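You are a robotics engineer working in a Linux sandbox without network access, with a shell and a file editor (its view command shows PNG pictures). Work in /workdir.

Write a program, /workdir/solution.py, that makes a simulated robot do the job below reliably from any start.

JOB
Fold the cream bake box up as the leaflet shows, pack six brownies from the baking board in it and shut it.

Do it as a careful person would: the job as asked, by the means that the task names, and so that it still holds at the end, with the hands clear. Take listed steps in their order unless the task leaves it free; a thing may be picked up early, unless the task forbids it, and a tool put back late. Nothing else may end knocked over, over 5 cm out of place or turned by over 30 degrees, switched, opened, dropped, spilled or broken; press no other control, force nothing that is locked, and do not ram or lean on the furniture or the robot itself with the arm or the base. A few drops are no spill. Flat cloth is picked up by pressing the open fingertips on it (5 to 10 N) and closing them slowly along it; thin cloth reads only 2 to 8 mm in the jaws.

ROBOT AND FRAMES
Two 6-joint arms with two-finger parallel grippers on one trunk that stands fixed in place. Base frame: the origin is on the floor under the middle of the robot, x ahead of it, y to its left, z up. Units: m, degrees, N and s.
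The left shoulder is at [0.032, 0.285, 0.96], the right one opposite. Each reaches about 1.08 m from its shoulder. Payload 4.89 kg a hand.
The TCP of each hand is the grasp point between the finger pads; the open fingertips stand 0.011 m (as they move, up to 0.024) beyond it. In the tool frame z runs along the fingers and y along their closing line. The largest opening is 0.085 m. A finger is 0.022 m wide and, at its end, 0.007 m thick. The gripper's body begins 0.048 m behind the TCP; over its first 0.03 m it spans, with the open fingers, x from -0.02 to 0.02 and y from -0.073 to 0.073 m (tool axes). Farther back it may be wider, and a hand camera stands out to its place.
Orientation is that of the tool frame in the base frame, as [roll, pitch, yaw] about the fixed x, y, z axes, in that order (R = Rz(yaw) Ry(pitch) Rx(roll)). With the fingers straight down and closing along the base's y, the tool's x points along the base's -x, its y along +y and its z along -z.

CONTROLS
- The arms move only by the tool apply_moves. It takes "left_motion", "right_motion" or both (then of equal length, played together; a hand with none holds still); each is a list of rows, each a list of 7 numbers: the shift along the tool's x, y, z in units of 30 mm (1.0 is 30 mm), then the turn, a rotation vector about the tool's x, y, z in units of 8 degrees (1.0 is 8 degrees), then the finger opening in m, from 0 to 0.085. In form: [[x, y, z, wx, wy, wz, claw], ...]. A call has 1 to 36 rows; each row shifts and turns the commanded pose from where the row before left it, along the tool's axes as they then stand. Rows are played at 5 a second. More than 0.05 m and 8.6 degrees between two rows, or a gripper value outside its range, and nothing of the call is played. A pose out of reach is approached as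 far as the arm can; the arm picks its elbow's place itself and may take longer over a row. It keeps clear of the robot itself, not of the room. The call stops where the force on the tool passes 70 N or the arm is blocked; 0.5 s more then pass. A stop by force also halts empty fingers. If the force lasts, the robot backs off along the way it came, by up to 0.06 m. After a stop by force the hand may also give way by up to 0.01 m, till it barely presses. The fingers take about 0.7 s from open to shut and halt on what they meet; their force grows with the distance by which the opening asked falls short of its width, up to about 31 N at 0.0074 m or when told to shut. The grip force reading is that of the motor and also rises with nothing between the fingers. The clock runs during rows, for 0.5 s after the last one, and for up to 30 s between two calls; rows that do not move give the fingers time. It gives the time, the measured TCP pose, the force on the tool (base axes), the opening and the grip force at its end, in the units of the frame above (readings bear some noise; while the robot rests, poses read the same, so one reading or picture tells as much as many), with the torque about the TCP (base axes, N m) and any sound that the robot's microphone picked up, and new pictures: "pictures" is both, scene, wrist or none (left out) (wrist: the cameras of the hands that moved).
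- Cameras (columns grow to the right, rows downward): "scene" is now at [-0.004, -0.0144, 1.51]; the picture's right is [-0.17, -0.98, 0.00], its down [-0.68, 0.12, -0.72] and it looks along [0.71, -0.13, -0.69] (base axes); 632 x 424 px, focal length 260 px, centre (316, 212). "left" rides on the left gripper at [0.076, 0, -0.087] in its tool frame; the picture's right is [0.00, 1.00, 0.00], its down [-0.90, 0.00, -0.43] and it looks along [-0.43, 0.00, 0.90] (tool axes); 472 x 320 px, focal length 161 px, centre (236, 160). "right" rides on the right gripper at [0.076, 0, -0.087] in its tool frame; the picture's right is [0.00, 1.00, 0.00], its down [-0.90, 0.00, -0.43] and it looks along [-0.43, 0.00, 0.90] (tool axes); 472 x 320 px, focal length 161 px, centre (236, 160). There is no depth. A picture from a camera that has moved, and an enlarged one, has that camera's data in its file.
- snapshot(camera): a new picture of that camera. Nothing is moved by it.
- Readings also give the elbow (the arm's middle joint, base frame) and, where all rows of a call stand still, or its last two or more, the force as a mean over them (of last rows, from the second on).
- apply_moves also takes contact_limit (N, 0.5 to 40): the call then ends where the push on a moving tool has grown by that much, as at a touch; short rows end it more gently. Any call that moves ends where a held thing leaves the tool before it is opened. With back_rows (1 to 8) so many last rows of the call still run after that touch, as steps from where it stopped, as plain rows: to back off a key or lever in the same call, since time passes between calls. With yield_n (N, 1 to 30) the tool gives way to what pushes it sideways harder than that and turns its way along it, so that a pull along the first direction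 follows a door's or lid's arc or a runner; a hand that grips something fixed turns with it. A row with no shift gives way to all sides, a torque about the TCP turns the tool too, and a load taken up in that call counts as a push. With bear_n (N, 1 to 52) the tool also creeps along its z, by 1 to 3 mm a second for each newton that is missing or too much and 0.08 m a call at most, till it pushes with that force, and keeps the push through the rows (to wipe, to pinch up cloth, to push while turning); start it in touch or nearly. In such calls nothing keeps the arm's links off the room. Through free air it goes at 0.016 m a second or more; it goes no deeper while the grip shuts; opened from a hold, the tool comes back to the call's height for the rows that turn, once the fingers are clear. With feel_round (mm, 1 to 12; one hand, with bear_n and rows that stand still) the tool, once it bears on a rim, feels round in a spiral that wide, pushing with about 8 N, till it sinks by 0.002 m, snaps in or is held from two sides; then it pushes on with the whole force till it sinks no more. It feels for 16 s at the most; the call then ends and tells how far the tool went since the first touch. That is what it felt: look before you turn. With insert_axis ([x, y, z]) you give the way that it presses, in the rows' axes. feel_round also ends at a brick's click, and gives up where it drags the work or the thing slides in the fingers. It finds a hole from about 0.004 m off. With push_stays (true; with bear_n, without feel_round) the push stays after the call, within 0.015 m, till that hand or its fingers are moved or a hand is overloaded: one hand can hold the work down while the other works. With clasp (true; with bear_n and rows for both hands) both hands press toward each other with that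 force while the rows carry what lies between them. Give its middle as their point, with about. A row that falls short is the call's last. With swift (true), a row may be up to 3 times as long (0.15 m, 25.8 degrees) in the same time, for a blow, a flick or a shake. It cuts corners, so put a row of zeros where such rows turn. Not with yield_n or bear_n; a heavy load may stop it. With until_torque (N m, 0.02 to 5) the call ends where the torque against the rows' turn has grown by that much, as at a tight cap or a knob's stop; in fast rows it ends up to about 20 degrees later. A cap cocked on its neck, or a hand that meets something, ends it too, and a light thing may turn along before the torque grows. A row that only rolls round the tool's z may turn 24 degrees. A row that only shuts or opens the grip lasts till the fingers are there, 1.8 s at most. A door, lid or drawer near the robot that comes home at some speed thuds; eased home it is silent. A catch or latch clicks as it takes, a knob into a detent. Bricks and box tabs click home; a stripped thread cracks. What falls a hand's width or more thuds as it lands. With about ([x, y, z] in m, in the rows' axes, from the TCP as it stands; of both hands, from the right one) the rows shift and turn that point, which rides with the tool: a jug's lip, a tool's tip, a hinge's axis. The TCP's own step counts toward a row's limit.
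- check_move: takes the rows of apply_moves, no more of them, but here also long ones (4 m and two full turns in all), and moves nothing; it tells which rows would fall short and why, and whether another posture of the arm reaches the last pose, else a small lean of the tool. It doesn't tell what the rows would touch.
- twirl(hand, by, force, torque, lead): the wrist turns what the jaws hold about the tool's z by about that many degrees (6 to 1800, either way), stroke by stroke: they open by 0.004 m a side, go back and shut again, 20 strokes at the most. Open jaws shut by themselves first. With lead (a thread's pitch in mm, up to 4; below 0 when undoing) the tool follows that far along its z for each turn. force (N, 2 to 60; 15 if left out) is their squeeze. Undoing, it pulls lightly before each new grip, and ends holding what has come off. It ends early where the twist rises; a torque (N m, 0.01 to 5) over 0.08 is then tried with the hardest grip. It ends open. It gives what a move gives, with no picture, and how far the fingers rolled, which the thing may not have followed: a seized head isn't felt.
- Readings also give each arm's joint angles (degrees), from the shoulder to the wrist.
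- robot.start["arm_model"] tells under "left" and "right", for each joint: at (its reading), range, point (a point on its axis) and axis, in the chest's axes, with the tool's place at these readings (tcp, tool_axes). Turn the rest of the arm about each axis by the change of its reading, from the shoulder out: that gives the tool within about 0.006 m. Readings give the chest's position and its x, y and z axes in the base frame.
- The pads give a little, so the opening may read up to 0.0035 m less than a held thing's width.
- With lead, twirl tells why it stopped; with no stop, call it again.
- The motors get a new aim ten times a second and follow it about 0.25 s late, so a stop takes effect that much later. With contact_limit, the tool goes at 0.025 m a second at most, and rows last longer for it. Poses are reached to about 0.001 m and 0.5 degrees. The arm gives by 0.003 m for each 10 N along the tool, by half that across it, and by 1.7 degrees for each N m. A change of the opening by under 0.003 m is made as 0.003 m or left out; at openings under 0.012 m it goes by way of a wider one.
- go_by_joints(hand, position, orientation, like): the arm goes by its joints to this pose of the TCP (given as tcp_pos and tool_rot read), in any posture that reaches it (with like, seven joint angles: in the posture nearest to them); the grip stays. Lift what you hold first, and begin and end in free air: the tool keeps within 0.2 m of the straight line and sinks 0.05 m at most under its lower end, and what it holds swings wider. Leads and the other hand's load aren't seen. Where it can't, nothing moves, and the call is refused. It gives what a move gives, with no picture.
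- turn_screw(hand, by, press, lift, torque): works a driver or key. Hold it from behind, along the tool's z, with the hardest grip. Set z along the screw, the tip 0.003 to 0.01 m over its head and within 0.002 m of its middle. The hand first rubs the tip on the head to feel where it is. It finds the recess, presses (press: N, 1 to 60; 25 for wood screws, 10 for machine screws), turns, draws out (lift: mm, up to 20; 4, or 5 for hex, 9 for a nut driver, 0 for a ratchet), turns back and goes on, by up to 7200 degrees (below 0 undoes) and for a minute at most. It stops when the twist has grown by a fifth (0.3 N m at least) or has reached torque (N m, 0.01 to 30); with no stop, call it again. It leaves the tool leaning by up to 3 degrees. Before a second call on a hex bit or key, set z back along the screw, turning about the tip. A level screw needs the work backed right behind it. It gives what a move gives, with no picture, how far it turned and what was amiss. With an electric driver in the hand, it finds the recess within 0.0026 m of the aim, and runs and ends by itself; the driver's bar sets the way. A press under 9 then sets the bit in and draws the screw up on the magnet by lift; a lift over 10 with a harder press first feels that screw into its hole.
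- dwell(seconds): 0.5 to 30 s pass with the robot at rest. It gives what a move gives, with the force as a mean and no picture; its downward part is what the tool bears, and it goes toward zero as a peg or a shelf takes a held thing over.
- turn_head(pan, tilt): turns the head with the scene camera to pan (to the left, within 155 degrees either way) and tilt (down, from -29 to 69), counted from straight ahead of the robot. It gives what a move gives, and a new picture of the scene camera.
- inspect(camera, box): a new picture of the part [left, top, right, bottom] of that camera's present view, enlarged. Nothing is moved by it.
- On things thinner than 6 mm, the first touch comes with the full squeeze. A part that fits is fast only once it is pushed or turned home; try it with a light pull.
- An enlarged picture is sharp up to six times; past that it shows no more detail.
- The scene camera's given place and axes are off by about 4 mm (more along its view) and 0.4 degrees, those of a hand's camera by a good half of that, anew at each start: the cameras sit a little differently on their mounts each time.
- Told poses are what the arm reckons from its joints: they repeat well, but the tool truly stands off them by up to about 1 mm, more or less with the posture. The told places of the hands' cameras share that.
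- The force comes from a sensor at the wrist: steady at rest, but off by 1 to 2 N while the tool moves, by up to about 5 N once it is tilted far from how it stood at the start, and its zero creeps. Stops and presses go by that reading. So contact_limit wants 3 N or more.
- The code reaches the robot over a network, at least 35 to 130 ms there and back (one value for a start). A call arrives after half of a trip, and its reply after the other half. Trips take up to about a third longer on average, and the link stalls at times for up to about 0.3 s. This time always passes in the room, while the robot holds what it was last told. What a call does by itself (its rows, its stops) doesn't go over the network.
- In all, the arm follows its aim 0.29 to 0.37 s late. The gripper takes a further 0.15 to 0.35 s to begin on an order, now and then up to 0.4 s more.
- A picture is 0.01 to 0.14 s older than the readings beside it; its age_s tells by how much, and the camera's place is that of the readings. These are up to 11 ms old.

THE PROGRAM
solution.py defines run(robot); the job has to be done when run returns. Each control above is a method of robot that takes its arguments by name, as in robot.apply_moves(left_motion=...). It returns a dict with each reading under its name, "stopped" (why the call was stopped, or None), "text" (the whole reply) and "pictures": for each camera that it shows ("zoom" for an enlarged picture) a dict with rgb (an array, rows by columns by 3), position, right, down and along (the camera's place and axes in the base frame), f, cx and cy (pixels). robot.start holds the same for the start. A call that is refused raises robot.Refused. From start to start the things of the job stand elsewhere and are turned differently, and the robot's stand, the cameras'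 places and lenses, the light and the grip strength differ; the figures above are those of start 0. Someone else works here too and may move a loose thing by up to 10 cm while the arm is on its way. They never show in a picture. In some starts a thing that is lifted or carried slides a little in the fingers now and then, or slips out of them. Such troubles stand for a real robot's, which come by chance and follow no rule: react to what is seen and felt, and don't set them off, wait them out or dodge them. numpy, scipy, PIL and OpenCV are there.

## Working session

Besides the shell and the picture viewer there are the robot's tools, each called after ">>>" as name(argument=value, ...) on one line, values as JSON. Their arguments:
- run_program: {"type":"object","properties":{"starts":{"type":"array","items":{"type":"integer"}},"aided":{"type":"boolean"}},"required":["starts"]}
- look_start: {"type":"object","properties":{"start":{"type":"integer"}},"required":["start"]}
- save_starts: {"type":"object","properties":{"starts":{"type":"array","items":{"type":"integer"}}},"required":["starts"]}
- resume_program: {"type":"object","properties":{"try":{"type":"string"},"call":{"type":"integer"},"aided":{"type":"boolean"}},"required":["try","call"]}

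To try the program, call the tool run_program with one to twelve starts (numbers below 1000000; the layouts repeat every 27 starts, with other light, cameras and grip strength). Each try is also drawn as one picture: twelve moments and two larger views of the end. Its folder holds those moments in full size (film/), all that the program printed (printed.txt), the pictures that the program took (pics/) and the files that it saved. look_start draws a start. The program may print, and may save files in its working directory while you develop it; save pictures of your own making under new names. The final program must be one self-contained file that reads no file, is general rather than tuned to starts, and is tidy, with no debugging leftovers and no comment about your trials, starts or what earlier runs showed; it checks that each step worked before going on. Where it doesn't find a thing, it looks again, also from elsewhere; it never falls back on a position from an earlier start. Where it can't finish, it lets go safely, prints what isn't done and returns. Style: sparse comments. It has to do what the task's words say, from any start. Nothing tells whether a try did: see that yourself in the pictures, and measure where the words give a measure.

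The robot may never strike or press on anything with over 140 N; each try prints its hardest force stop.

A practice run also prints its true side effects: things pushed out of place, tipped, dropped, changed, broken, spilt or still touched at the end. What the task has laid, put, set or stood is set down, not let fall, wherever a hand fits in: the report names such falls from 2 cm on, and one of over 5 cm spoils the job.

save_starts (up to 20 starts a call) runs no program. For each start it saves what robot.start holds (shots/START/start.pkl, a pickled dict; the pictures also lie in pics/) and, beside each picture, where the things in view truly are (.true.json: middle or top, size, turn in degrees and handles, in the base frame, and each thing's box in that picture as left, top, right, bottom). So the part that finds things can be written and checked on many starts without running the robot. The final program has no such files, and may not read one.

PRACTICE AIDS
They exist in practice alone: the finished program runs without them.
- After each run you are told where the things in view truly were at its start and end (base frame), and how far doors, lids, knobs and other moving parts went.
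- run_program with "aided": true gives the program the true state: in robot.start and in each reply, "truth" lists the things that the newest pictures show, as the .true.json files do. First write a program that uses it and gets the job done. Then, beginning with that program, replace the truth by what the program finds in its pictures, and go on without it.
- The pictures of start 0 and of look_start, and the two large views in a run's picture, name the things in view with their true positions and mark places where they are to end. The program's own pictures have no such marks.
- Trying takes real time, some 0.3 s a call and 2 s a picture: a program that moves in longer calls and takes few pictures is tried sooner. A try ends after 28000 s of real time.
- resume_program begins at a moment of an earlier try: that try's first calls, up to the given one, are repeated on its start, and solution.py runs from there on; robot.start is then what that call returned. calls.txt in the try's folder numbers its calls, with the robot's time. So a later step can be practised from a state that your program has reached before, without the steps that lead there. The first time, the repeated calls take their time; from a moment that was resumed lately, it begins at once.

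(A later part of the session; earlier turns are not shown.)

```bash
cd /workdir; ls; wc -l src/*.py
```

```text
__pycache__
build.sh
data.py
dbg.py
dev.sh
dry.py
ds
dsl.py
e1.py
e10.py
e11.py
e12.py
e13.py
e14.py
e15.py
e16.py
e17.py
e18.py
e2.py
e3.py
e4.py
e5.py
e6.py
e7.py
e8.py
e9.py
ed.py
ev.py
ex.sh
geo.py
job.py
kin.py
last.sh
layouts.pkl
layouts.py
lg.sh
lib.py
lib0.py
mk.sh
mkds.py
mont.py
ortho.py
ov.py
pics
runs
shots
show_truth.py
solution.py
src
src_040
st.py
start0
summ.py
t1.py
t2.py
t3.py
t4.py
tab.py
v1.py
v2.py
v3.py
v4.py
  113 src/a_geometry.py
  428 src/b_vision.py
  169 src/c_robot.py
  163 src/d_strokes.py
  510 src/e_job.py
  209 src/f_pack.py
 1592 total
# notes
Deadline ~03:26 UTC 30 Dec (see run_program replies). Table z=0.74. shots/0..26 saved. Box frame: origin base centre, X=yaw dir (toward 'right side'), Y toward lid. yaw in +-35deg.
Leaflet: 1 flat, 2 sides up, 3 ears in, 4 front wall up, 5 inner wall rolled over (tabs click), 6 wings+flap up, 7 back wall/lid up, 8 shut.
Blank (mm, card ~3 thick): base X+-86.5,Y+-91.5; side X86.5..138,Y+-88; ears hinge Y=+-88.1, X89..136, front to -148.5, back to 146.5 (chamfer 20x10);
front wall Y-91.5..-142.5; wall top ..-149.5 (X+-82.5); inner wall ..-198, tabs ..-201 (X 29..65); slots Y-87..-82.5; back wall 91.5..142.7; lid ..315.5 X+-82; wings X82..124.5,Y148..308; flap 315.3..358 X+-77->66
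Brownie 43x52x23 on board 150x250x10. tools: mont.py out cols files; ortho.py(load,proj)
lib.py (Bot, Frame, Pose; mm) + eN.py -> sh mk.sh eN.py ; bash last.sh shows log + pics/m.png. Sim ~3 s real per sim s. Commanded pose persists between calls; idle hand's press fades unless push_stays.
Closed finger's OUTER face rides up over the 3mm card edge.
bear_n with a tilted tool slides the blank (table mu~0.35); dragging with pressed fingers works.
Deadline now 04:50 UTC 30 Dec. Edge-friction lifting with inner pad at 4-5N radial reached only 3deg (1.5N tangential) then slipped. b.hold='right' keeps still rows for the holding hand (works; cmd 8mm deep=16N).
Table 1.23x0.72, near edge x~0.61-0.68 parallel to y (layout 14: turned ~-42deg). Board often 2-5cm from blank's front end; leaflet foot ~0.38 behind near edge.
```

```bash
cd /workdir; cat src/a_geometry.py src/b_vision.py
```

```text
"""Fold the bake box, pack six brownies in it and shut it. Lengths are in mm, angles in degrees."""
import functools
import itertools
import re

import cv2
import numpy as np
from scipy.spatial.transform import Rotation

LEFT, RIGHT = 'left', 'right'
HANDS = (LEFT, RIGHT)
OTHER = {LEFT: RIGHT, RIGHT: LEFT}
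SIDE = {LEFT: 1, RIGHT: -1}
X, Y, UP = np.eye(3)
DOWN = np.diag([-1.0, 1.0, -1.0])


class Trouble(Exception):
    """A step did not go as planned."""


class Slipped(Trouble):
    """A held thing has left the fingers."""


def vec(*values):
    return np.array(values, float)


def unit(v):
    return np.asarray(v, float) / np.linalg.norm(v, axis=-1, keepdims=True)


def sin(angle):
    return np.sin(np.radians(angle))


def cos(angle):
    return np.cos(np.radians(angle))


def wrap(angle, period=360):
    return (angle + period / 2) % period - period / 2


def span(start, end, step):
    return np.linspace(start, end, int(abs(end - start) / step) + 2)[1:]


def turn(axis, angle):
    x, y, z = axis
    k = np.array([[0, -z, y], [z, 0, -x], [-y, x, 0]]) / np.sqrt(x * x + y * y + z * z)
    return np.eye(3) + sin(angle) * k + (1 - cos(angle)) * k @ k


def axes(along, closing):
    z = unit(along)
    y = unit(closing - z * (z @ closing))
    return np.column_stack([np.cross(y, z), y, z])


def finger_reach(gap):
    """How far the fingertips stand beyond the TCP."""
    return np.sqrt(57.5 ** 2 - (gap / 2 - 5.5) ** 2) - 33


class Pose:
    """A tool pose with the finger gap, and the pace (mm a row) at which the hand goes there."""

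    def __init__(self, p, R, gap, pace=45):
        self.p, self.R, self.gap, self.pace = np.asarray(p, float), R, float(gap), pace

    def __add__(self, shift):
        return Pose(self.p + shift, self.R, self.gap, self.pace)

    def opened(self, gap):
        return Pose(self.p, self.R, gap, self.pace)

    def rolled(self):
        return Pose(self.p, self.R * (-1, -1, 1), self.gap, self.pace)


class Frame:
    def __init__(self, x, y, z, yaw):
        self.origin, self.yaw, self.R = vec(x, y, z), yaw, turn(UP, yaw)

    def world(self, points):
        return self.origin + np.asarray(points, float) @ self.R.T

    def local(self, points):
        return (np.asarray(points, float) - self.origin) @ self.R

    def child(self, x, y, yaw):
        return Frame(*self.world((x, y, 0)), self.yaw + yaw)

    def tool(self, tip, R, gap=0):
        """The pose that puts the fingertips at tip; tip and R are given in this frame."""
        R = self.R @ R
        return Pose(self.world(tip) - R[:, 2] * finger_reach(gap), R, gap)


def slow(pace, poses):
    return [Pose(pose.p, pose.R, pose.gap, pace) for pose in poses]


def between(a, b, step, angle):
    swing = Rotation.from_matrix(a.R.T @ b.R).as_rotvec()
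    rows = max(np.linalg.norm(b.p - a.p) / step, np.degrees(np.linalg.norm(swing)) / angle)
    parts = np.linspace(0, 1, max(1, int(np.ceil(rows - 1e-6))) + 1)[1:]
    turns = Rotation.from_rotvec(np.outer(parts, swing)).as_matrix()
    return [Pose(a.p + (b.p - a.p) * t, a.R @ R, b.gap) for t, R in zip(parts, turns)]


# ---------------------------------------------------------------- shapes

class Shape:
    """Convex faces on hinged parts. A state gives x, y, z, yaw and the hinges' angles."""

    def __init__(self, hinges, faces, spacing):
        self.hinges = hinges
        self.parts = ['base', *hinges]
        self.faces = [(self.parts.index(part), np.array(corners, float)) for part, corners, _, _ in faces]
        planes, marks = [], []
        for (part, corners), (*_, normal, folds) in zip(self.faces, faces):
            sides = np.roll(corners, -1, 0) - corners
            outs = unit(np.cross(sides, normal))
            outs *= np.sign((corners[0] - corners.mean(0)) @ outs[0])
            bounds = np.column_stack([outs, (corners * outs).sum(1) + 0.3])
            planes.append([(*normal, corners[0] @ normal), *np.resize(bounds, (8, 4))])
            for k, (corner, side, out) in enumerate(zip(corners, sides, outs)):
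                count = max(1, int(np.linalg.norm(side) / spacing))
                marks += [(part, k not in folds, *(corner + side * (i + 0.5) / count), *unit(side), *out, *normal)
                          for i in range(count)]
        self.planes, self.owner = np.array(planes), [part for part, _ in self.faces]
        marks = np.array(marks)
        self.part, self.cut = marks[:, 0].astype(int), marks[:, 1] > 0
        self.mark, self.along, self.out, self.normal = np.split(marks[:, 2:], 4, 1)

    def place(self, state):
        turns, shifts = [turn(UP, state['yaw'])], [vec(state['x'], state['y'], state['z'])]
        for name, (parent, point, axis) in self.hinges.items():
            k = self.parts.index(parent)
            turns.append(turns[k] @ turn(axis, state[name]))
            shifts.append(shifts[k] + (turns[k] - turns[-1]) @ point)
        return np.array(turns), np.array(shifts)

    def points(self, state, chosen=slice(None)):
        turns, shifts = self.place(state)
        part = self.part[chosen]
        return np.einsum('nij,nj->ni', turns[part], self.mark[chosen]) + shifts[part]

    def polygons(self, state):
        turns, shifts = self.place(state)
        return [corners @ turns[part].T + shifts[part] for part, corners in self.faces]

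    def first_hit(self, state, eye, targets):
        """The share of the way from the eye to each target at which a face is met, and that face's normal."""
        turns, shifts = (values[self.owner] for values in self.place(state))
        normals = self.planes[..., :3] @ turns.transpose(0, 2, 1)
        heights = self.planes[..., 3] + (normals @ (shifts - eye)[..., None])[..., 0]
        front = heights[:, 0] < 0
        normals, heights = normals[front], heights[front, :, None]
        rates = normals @ (targets - eye).T
        share = heights[:, 0] / np.minimum(rates[:, 0], -1e-9)
        share[(rates[:, 1:] * share[:, None] > heights[:, 1:]).any(1)] = np.inf
        return share.min(0), normals[share.argmin(0), 0]

    def riding_on(self, hinge):
        """The parts that this hinge moves."""
        parts = [hinge]
        for name, (parent, _, _) in self.hinges.items():
            parts += [name] if parent in parts else []
        return parts

    def edges(self, state, picture, parts=None):
        """The edge points that should show in a picture: their numbers, then for each its pixel, its outward
        direction, the mm per pixel there, and whether it lies before more of the shape."""
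        among = np.flatnonzero(np.isin(self.part, [self.parts.index(part) for part in parts or self.parts]))
        turns = self.place(state)[0][self.part[among]]
        along, out, normal = (np.einsum('nij,nj->ni', turns, v[among]) for v in (self.along, self.out, self.normal))
        points, eye = self.points(state, among), picture.eye
        pixels, sight = picture.project(points), unit(eye - points)
        facing = ((normal * sight).sum(1) > 0.15) & picture.holds(pixels) & (sample(picture.grey, pixels) < 0.5)
        among, points, pixels, sight, along, out, normal = (v[facing] for v in (among, points, pixels, sight, along, out, normal))
        distance = np.linalg.norm(eye - points, axis=1)
        across = unit(np.cross(along, sight))
        across *= np.sign((across * out).sum(1))[:, None]
        hidden = self.first_hit(state, eye, points - across)[0] < 1 - 6 / distance
        beyond, behind = self.first_hit(state, eye, points + across * 4.5)
        inner = np.isfinite(beyond)
        contrast = (np.abs((behind * normal).sum(1)) < 0.9) | self.cut[among] & ((across * normal).sum(1) < -0.35)
        shown = ~hidden & (~inner | contrast & (beyond > 1 - 5 / distance) & bool(self.hinges))
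        outward = unit(picture.project(points + along) - pixels)[:, ::-1] * (1, -1)
        outward *= np.sign((outward * (picture.project(points + across) - pixels)).sum(1))[:, None]
        return [values[shown] for values in (among, pixels, outward, distance / picture.f, inner)]


def rectangle(x0, x1, y0, y1):
    return [(x0, y0), (x1, y0), (x1, y1), (x0, y1)]


def card_shape():
    """The blank: origin under the middle of the base, y toward the lid."""
    hinges, faces = {}, []

    def panel(name, outline, folds, parent=None, at=None, out=None):
        if parent:
            hinges[name] = parent, vec(*at, 1.5), np.cross(out, UP)
        for z, normal in ((3, UP), (0, -UP)):
            faces.append((name, [(x, y, z) for x, y in outline], normal, folds))

    panel('base', rectangle(-86.5, 86.5, -91.5, 91.5), (0, 1, 2, 3))
    panel('front', rectangle(-86.5, 86.5, -142.5, -91.5), (0, 2), 'base', (0, -91.5), -Y)
    panel('top', rectangle(-82.5, 82.5, -149.5, -142.5), (0, 2), 'front', (0, -142.5), -Y)
    panel('inner', rectangle(-82.5, 82.5, -198, -149.5), (0, 2), 'top', (0, -149.5), -Y)
    panel('back', rectangle(-86.5, 86.5, 91.5, 142.7), (0, 2), 'base', (0, 91.5), Y)
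    panel('lid', rectangle(-82, 82, 142.7, 315.3), (0, 1, 2, 3), 'back', (0, 142.7), Y)
    panel('flap', [(-77, 315.3), (77, 315.3), (66, 358), (-66, 358)], (0,), 'lid', (0, 315.3), Y)
    wing = [(82, 309), (82, 148.5), (90, 151), (98.5, 156.5), (106.5, 164), (114.5, 176), (125, 196), (125, 292.5)]
    for s in (-1, 1):
        panel('inner', rectangle(s * 29, s * 65, -201.5, -197), (1, 2, 3))
        panel(('side', s), rectangle(s * 86.5, s * 138, -88, 88), (0, 2, 3), 'base', (s * 86.5, 0), s * X)
        panel(('wing', s), [(s * x, y) for x, y in wing], (0,), 'lid', (s * 82.1, 0), s * X)
        for t, end in ((-1, 148.5), (1, 146.5)):
            ear = [(89, 88), (136, 88), (136, end - 20), (126, end), (89, end)]
            panel(('ear', s, t), [(s * x, t * y) for x, y in ear], (0,), ('side', s), (0, t * 88.1), t * Y)
    return Shape(hinges, faces, 7)


def block_shape(length, width, height, spacing):
    low, high = ([(x, y, z) for x, y in rectangle(-length / 2, length / 2, -width / 2, width / 2)] for z in (0, height))
    faces = [('base', high, UP, range(4))]
    for k, normal in enumerate((-Y, X, Y, -X)):
        faces.append(('base', [low[k], low[(k + 1) % 4], high[(k + 1) % 4], high[k]], normal, range(4)))
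    return Shape({}, faces, spacing)


CARD = card_shape()
BROWNIE = block_shape(42.5, 51.5, 22, 4)
BOARD = block_shape(150, 250, 10, 8)
TABLE = 740.0
RIM = 10.0
TABLE_GRID = np.array([(x, y, TABLE) for x in range(690, 1060, 10) for y in range(-500, 500, 10)])


def frame_of(state):
    return Frame(state['x'], state['y'], state['z'], state['yaw'])


def at_frame(state, frame):
    return {**state, 'x': frame.origin[0], 'y': frame.origin[1], 'yaw': frame.yaw}


# ---------------------------------------------------------------- pictures

def sample(image, pixels):
    grid = np.asarray(pixels, np.float32).reshape(-1, 2)
    padded = np.resize(grid, (len(grid) // 1000 + 1, 1000, 2))
    values = cv2.remap(image, padded, None, cv2.INTER_LINEAR, borderMode=cv2.BORDER_REPLICATE)
    return values.reshape(-1)[:len(grid)].reshape(np.shape(pixels)[:-1])


class Picture:
    """A picture with its camera. The mount is that camera's correction: a shift and a turn in its own axes."""

    def __init__(self, data, mount, solids):
        self.mount = mount
        self.origin = vec(*data['position']) * 1000
        self.axes = np.column_stack([data['right'], data['down'], data['along']])
        self.f, self.centre = data['f'], vec(data['cx'], data['cy']) - 0.5
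        rgb = cv2.GaussianBlur(data['rgb'].astype(np.float32), (0, 0), 0.7)
        self.size = vec(rgb.shape[1], rgb.shape[0])
        red, green, blue = cv2.split(rgb + 4)
        seen = self.project(TABLE_GRID)
        r, g, b = (sample(channel, seen) for channel in (red, green, blue))
        top = self.holds(seen) & (g < 0.76 * r) & (b > 0.75 * g) & (r > 50)
        if top.sum() > 20:
            r, g, b = r[top], g[top], b[top]
            level, tint = float(np.percentile(r, 65)), (0.63 / float(np.median(g / r)), 0.58 / float(np.median(b / r)))
        else:
            level, tint = 160.0, (1.0, 1.0)
        self.red, self.green, self.blue = red, green, blue = red / level, green * tint[0] / level, blue * tint[1] / level
        self.pale = (green + blue) / 2 - 0.605 * red
        grey = blue > red * np.interp(red, (0.3, 0.6, 0.95, 1.1), (0.72, 0.9, 0.95, 1.1))
        self.grey = cv2.morphologyEx(grey.astype(np.float32), cv2.MORPH_OPEN, np.ones((4, 4)))
        for solid in solids:
            if ((solid - self.origin) @ self.axes[:, 2]).min() > 3:
                cv2.fillConvexPoly(self.grey, cv2.convexHull(self.project(solid).astype(np.int32)), 1)
        self.cream = ((self.pale > 0.16 * red) & (red > 0.4)).astype(np.float32) * (1 - self.grey)
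        self.card = ((self.pale > 0.08 * red) & (red > 0.22)).astype(np.float32) * (1 - self.grey)
        self.shade = np.log(green + 0.1)
        self.wood = np.clip((green - blue) / red, 0, 1)

    def brown(self):
        pitch = (self.origin[2] - TABLE) / max(-self.axes[2, 2], 0.5) / self.f
        wide, speck = (np.ones((max(2, int(size / pitch)),) * 2) for size in (130, 6))
        dark = 1 - cv2.morphologyEx(self.red, cv2.MORPH_OPEN, speck) / cv2.morphologyEx(self.red, cv2.MORPH_CLOSE, wide)
        hue = (self.green > 0.675 * self.red) & (self.pale < 0.19 * self.red)
        return np.clip((dark - 0.2) / 0.2, 0, 1) * hue * (1 - self.grey)

    @property
    def eye(self):
        return self.origin + self.axes @ self.mount[:3]

    def project(self, points):
        local = (points - self.eye) @ (self.axes @ Rotation.from_rotvec(self.mount[3:], degrees=True).as_matrix())
        return local[..., :2] / np.maximum(local[..., 2:], 1) * self.f + self.centre

    def holds(self, pixels):
        return ((pixels > 3) & (pixels < self.size - 4)).all(-1)

    def strike_out(self, brownie):
        """Take a known brownie out of the brown image."""
        corners = (np.vstack(BROWNIE.polygons(brownie))[:, None] + BALL * 5).reshape(-1, 3)
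        cv2.fillConvexPoly(self.brown, cv2.convexHull(self.project(corners).astype(np.int32)), 0)

    def read(self, image, points):
        pixels = self.project(points)
        return sample(image, pixels) * self.holds(pixels)


def card_look(picture):
    """The image that falls at the card's edges, by how much at least, and where the card may be."""
    return picture.pale, 0.025, picture.card


def brownie_look(picture):
    return -np.log(picture.red + 0.1), 0.08, picture.brown


def board_look(picture):
    return picture.green - 0.63 * picture.red, 0.04, (picture.wood > 0.11).astype(np.float32)


def find_edges(picture, look, reach, pixels, outward, pitch, inner):
    """How far out each edge really lies, in pixels, and whether it was found."""
    feature, least, inside = look(picture)
    limit = np.maximum(reach / pitch, 1.5)
    steps = np.arange(-2 * int(limit.max() + 2), 2 * int(limit.max() + 2) + 1) / 2
    lines = pixels[:, None] + outward[:, None] * steps[:, None]
    sideways = (outward[:, ::-1] * (1, -1) * np.maximum(1.3 / pitch, 1)[:, None])[:, None]
    profiles = (sum(sample(image, lines + k * sideways) for k in (-1, 0, 1)) / 3 for image in (feature, picture.shade))
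    fall, dimming = (profile[:, :-4] - profile[:, 4:] for profile in profiles)
    fall[inner] = np.abs(dimming[inner]) * least / 0.05
    steps, lines = steps[2:-2], lines[:, 2:-2]
    peak = (fall >= np.roll(fall, 1, 1)) & (fall > np.roll(fall, -1, 1)) & (fall > least)
    peak &= np.abs(steps) <= limit[:, None]
    peak &= sample(inside, lines - 2.5 * outward[:, None]) > 0.5
    peak &= sample(picture.grey, lines + 2.5 * outward[:, None]) < 0.5
    merit = peak * np.sqrt(np.maximum(fall, 0)) * (1.3 - (steps / limit[:, None]) ** 2)
    best = np.clip(merit.argmax(1), 1, len(steps) - 2)
    a, b, c = (fall[np.arange(len(best)), best + k] for k in (-1, 0, 1))
    return steps[best] + np.clip((a - c) / (4 * np.minimum(a - 2 * b + c, -1e-6)), -0.5, 0.5), peak.any(1)


def fit(shape, look, state, pictures, slack, reaches=(10, 6, 4, 2.5, 2.5), mounts=()):
    """Fit a shape to the edges in the pictures.

    slack tells how far each free value may be off; mounts lists (mount, slack) for cameras to correct too.
    Returns the state and the share of its edges that were found.
    """
    names = list(slack)
    prior = np.concatenate([[state[name] for name in names], *(np.zeros(6) for _ in mounts)])
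    loose = np.concatenate([list(slack.values()), *(s for _, s in mounts)])
    values = np.concatenate([prior[:len(names)], *(m for m, _ in mounts)])

    def use(values):
        for k, (mount, _) in enumerate(mounts):
            mount[:] = values[len(names) + 6 * k:][:6]
        return {**state, **dict(zip(names, values))}

    def misses(values):
        now = use(values)
        return np.concatenate([((picture.project(shape.points(now, chosen)) - pixels) * scale).sum(1)
                               for picture, chosen, pixels, scale in matches])

    for reach in reaches:
        now, matches, expected = use(values), [], 0
        for picture in pictures:
            chosen, pixels, outward, pitch, inner = shape.edges(now, picture)
            if len(chosen):
                offset, found = find_edges(picture, look, reach, pixels, outward, pitch, inner)
                found &= ~inner | (reach < 5)
                trust = np.where(inner, 0.5, np.where(shape.cut[chosen], 1, 0.7))
                scale = outward * (pitch / np.hypot(1, 0.5 * pitch) * trust)[:, None]
                if found.any():
                    matches.append((picture, chosen[found], (pixels + outward * offset[:, None])[found], scale[found]))
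                expected += np.where(inner, found, 1).sum()
        if not matches:
            return now, 0
        slope = np.column_stack([misses(values + 0.01 * e) for e in np.eye(len(values))])
        miss = misses(values)
        slope = (slope - miss[:, None]) / 0.01
        change = np.zeros(len(values))
        for width in reach * vec(1, 0.6, 0.4, 0.3, 0.25, 0.25):
            weight = 0.4 / (1 + ((miss + slope @ change) / width) ** 2) ** 1.5
            change = np.linalg.solve(slope.T * weight @ slope + np.diag(loose ** -2.0),
                                     (prior - values) / loose ** 2 - slope.T * weight @ miss)
        values = values + change
    return use(values), (np.abs(misses(values)) < 1.5).sum() / max(expected, 8)


def merit(state, pictures, parts=None, reach=3):
    """How well the pictures bear the card out: by the edges of these parts, and by what it covers."""
    total, polygons = 0, CARD.polygons(state)
    for picture in pictures:
        _, *edges = CARD.edges(state, picture, parts)
        *_, pitch, inner = edges
        if len(pitch):
            offset, found = find_edges(picture, card_look, reach, *edges)
            total += ((found * (1 - (offset * pitch / (1.5 * reach)) ** 2) - 0.35) * np.where(inner, 0.6, 1)).sum()
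        cover = np.zeros(picture.card.shape, np.uint8)
        for outline in np.split(picture.project(np.vstack(polygons)), np.cumsum([len(corners) for corners in polygons[:-1]])):
            cv2.fillConvexPoly(cover, (outline * 8).astype(np.int32), 1, shift=3)
        area = (np.linalg.norm(picture.eye - frame_of(state).origin) / picture.f) ** 2
        total += (2 * picture.card + picture.grey - 1)[cover > 0].sum() * area / 100
    return total


def scan(state, hinge, low, high, step):
    """The states in which the hinge takes what rides on it through its range, by so many mm a step."""
    moved = np.linalg.norm(CARD.points({**state, hinge: state[hinge] + 1}) - CARD.points(state), axis=1).max()
    return [state, *({**state, hinge: angle} for angle in (low, *span(low, high, step / moved)))]


def scan_hinges(state, pictures, unknown):
    """The angles of the unknown hinges that the pictures bear out best."""
    def best(states, hinge, reach):
        return max(states, key=lambda other: merit(other, pictures, CARD.riding_on(hinge), reach)
                   - sum(abs(other[name] - state[name]) for name in unknown) / 30)

    first, *others = unknown
    if others and others[0] in CARD.riding_on(first):
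        starts = [state, *({**state, first: angle} for angle in span(*unknown[first], 10))]
        state = best([other for start in starts for other in scan(start, others[0], *unknown[others[0]], 11)], first, 6)
    for hinge in [*unknown, *others[:1]]:
        state = best(scan(state, hinge, *unknown[hinge], 3.5), hinge, 3)
    return state


def search(shape, state, picture, image, reach, swing, step):
    """The shift and turn of the shape that best puts its outline round the bright part of the image."""
    chosen, _, outward, pitch, inner = shape.edges(state, picture)
    if inner.all():
        return state
    every = np.flatnonzero(~inner)[::max(1, (~inner).sum() // 90)]
    chosen, pitch = chosen[every], np.median(pitch)
    frame = frame_of(state)
    points, along = frame.local(shape.points(state, chosen)), outward[every]
    image = cv2.GaussianBlur(image, (0, 0), max(0.5, 0.35 * step / pitch))
    offsets = np.arange(-reach, reach + 0.1, step)
    shifts = np.array([(x, y, 0) for x in offsets for y in offsets])
    radius = np.linalg.norm(points[:, :2], axis=1).max()
    best = -np.inf, frame
    for yaw in span(-swing, swing, np.degrees(1.2 * step / radius)):
        turned = frame.child(0, 0, yaw)
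        edge = picture.project(turned.world(points) + shifts[:, None])
        out = along @ turn(UP, yaw)[:2, :2] * max(1.5, 0.7 * step / pitch)
        scores = ((sample(image, edge - out) - sample(image, edge + out)) * picture.holds(edge)).mean(1)
        if scores.max() > best[0]:
            best = scores.max(), Frame(*(frame.origin + shifts[scores.argmax()]), turned.yaw)
    return at_frame(state, best[1])


def locate_card(guess, pictures, loose, unknown):
    """Fit the card. Loose hinges may have moved a little; unknown ones lie anywhere in their given ranges."""
    slack = {'x': 12, 'y': 12, 'yaw': 5, **{hinge: 3 for hinge in (*loose, *unknown)}}
    state, support = fit(CARD, card_look, guess, pictures, slack)
    if unknown:
        state, support = fit(CARD, card_look, scan_hinges(state, pictures, unknown), pictures, slack, (4, 2.5, 2.5))
    return state, support


def find_table_edge(picture, guess, reach, swing, step):
    """The table's near edge as a frame whose x points into the table, and how well its wooden rim shows."""
    lengths = np.arange(-400, 401, 10.0)
    depths = np.arange(-reach, reach + 0.1, step)
    grid = np.stack(np.meshgrid(depths + RIM, lengths, [0.0], indexing='ij'), -1)[:, :, 0]
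    width = max(2.5, 1.5 * step)
    best = 0, guess
    for yaw in span(-swing, swing, step / 6):
        frame = guess.child(0, 0, yaw)
        points = frame.world(grid)
        rim, top = (picture.read(picture.wood, points + k * width * frame.R[:, 0]) for k in (-1, 1))
        valid = (rim > 0) & (top > 0) & (top < 0.2)
        scores = (np.clip(rim - top, 0, 0.3) * valid).sum(1) / max(valid.sum(1).max(), 20)
        if scores.max() > best[0]:
            best = scores.max(), frame.child(depths[scores.argmax()], 0, 0)
    return best[1], best[0]


def top_of(brownie):
    return frame_of(brownie).world([(x, y, 23) for x in range(-18, 19, 4) for y in range(-22, 23, 4)])


def settle_brownie(guess, picture, slack):
    """The brownie that lies almost as guessed, or None."""
    state, support = fit(BROWNIE, brownie_look, guess, [picture], slack, (7, 5, 3, 2.5))
    if picture.read(picture.brown, top_of(state)).mean() > 0.45 and support > 0.3:
        return {**state, 'support': support}


def fit_brownie(guess, picture, reach):
    """The brownie near the guess, or None."""
    rough = search(BROWNIE, guess, picture, picture.brown, reach, 90, 3)
    fits = [settle_brownie({**rough, 'yaw': rough['yaw'] + extra}, picture, {'x': 10, 'y': 10, 'yaw': 20}) for extra in (0, 90)]
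    return max(filter(None, fits), key=lambda state: state['support'], default=None)


def distinct(brownies):
    kept = []
    for state in sorted(brownies, key=lambda state: -state['support']):
        if all(np.hypot(state['x'] - other['x'], state['y'] - other['y']) > 41 for other in kept):
            kept.append(state)
    return kept


def find_brownies(picture, table, floor_at):
    """All brownies in the picture; floor_at gives the height of what lies under a point."""
    grid = table.world(np.stack(np.meshgrid(np.arange(0, 560, 3.0), np.arange(-900, 600, 3.0), [20.0]), -1)[:, :, 0])
    brown = cv2.GaussianBlur(picture.read(picture.brown, grid).astype(np.float32), (0, 0), 4.5)
    found = []
    for _ in range(20):
        spot = np.unravel_index(brown.argmax(), brown.shape)
        if brown[spot] < 0.4:
            break
        x, y, _ = grid[spot]
        state = fit_brownie({'x': x, 'y': y, 'z': floor_at(grid[spot]), 'yaw': 0.0}, picture, 15)
        found += [state] if state else []
        brown[np.linalg.norm(grid - grid[spot], axis=-1) < 30] = 0
    return distinct(found)


def find_board(picture, guess, reach):
    wood = np.clip((picture.wood - 0.08) / 0.08, 0, 1) * (1 - picture.cream)
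    rough = search(BOARD, guess, picture, np.maximum(wood, picture.brown).astype(np.float32), reach, 90, 12)
    state, support = fit(BOARD, board_look, rough, [picture], {'x': 20, 'y': 20, 'yaw': 10}, (14, 10, 6, 4))
    return state, support
```

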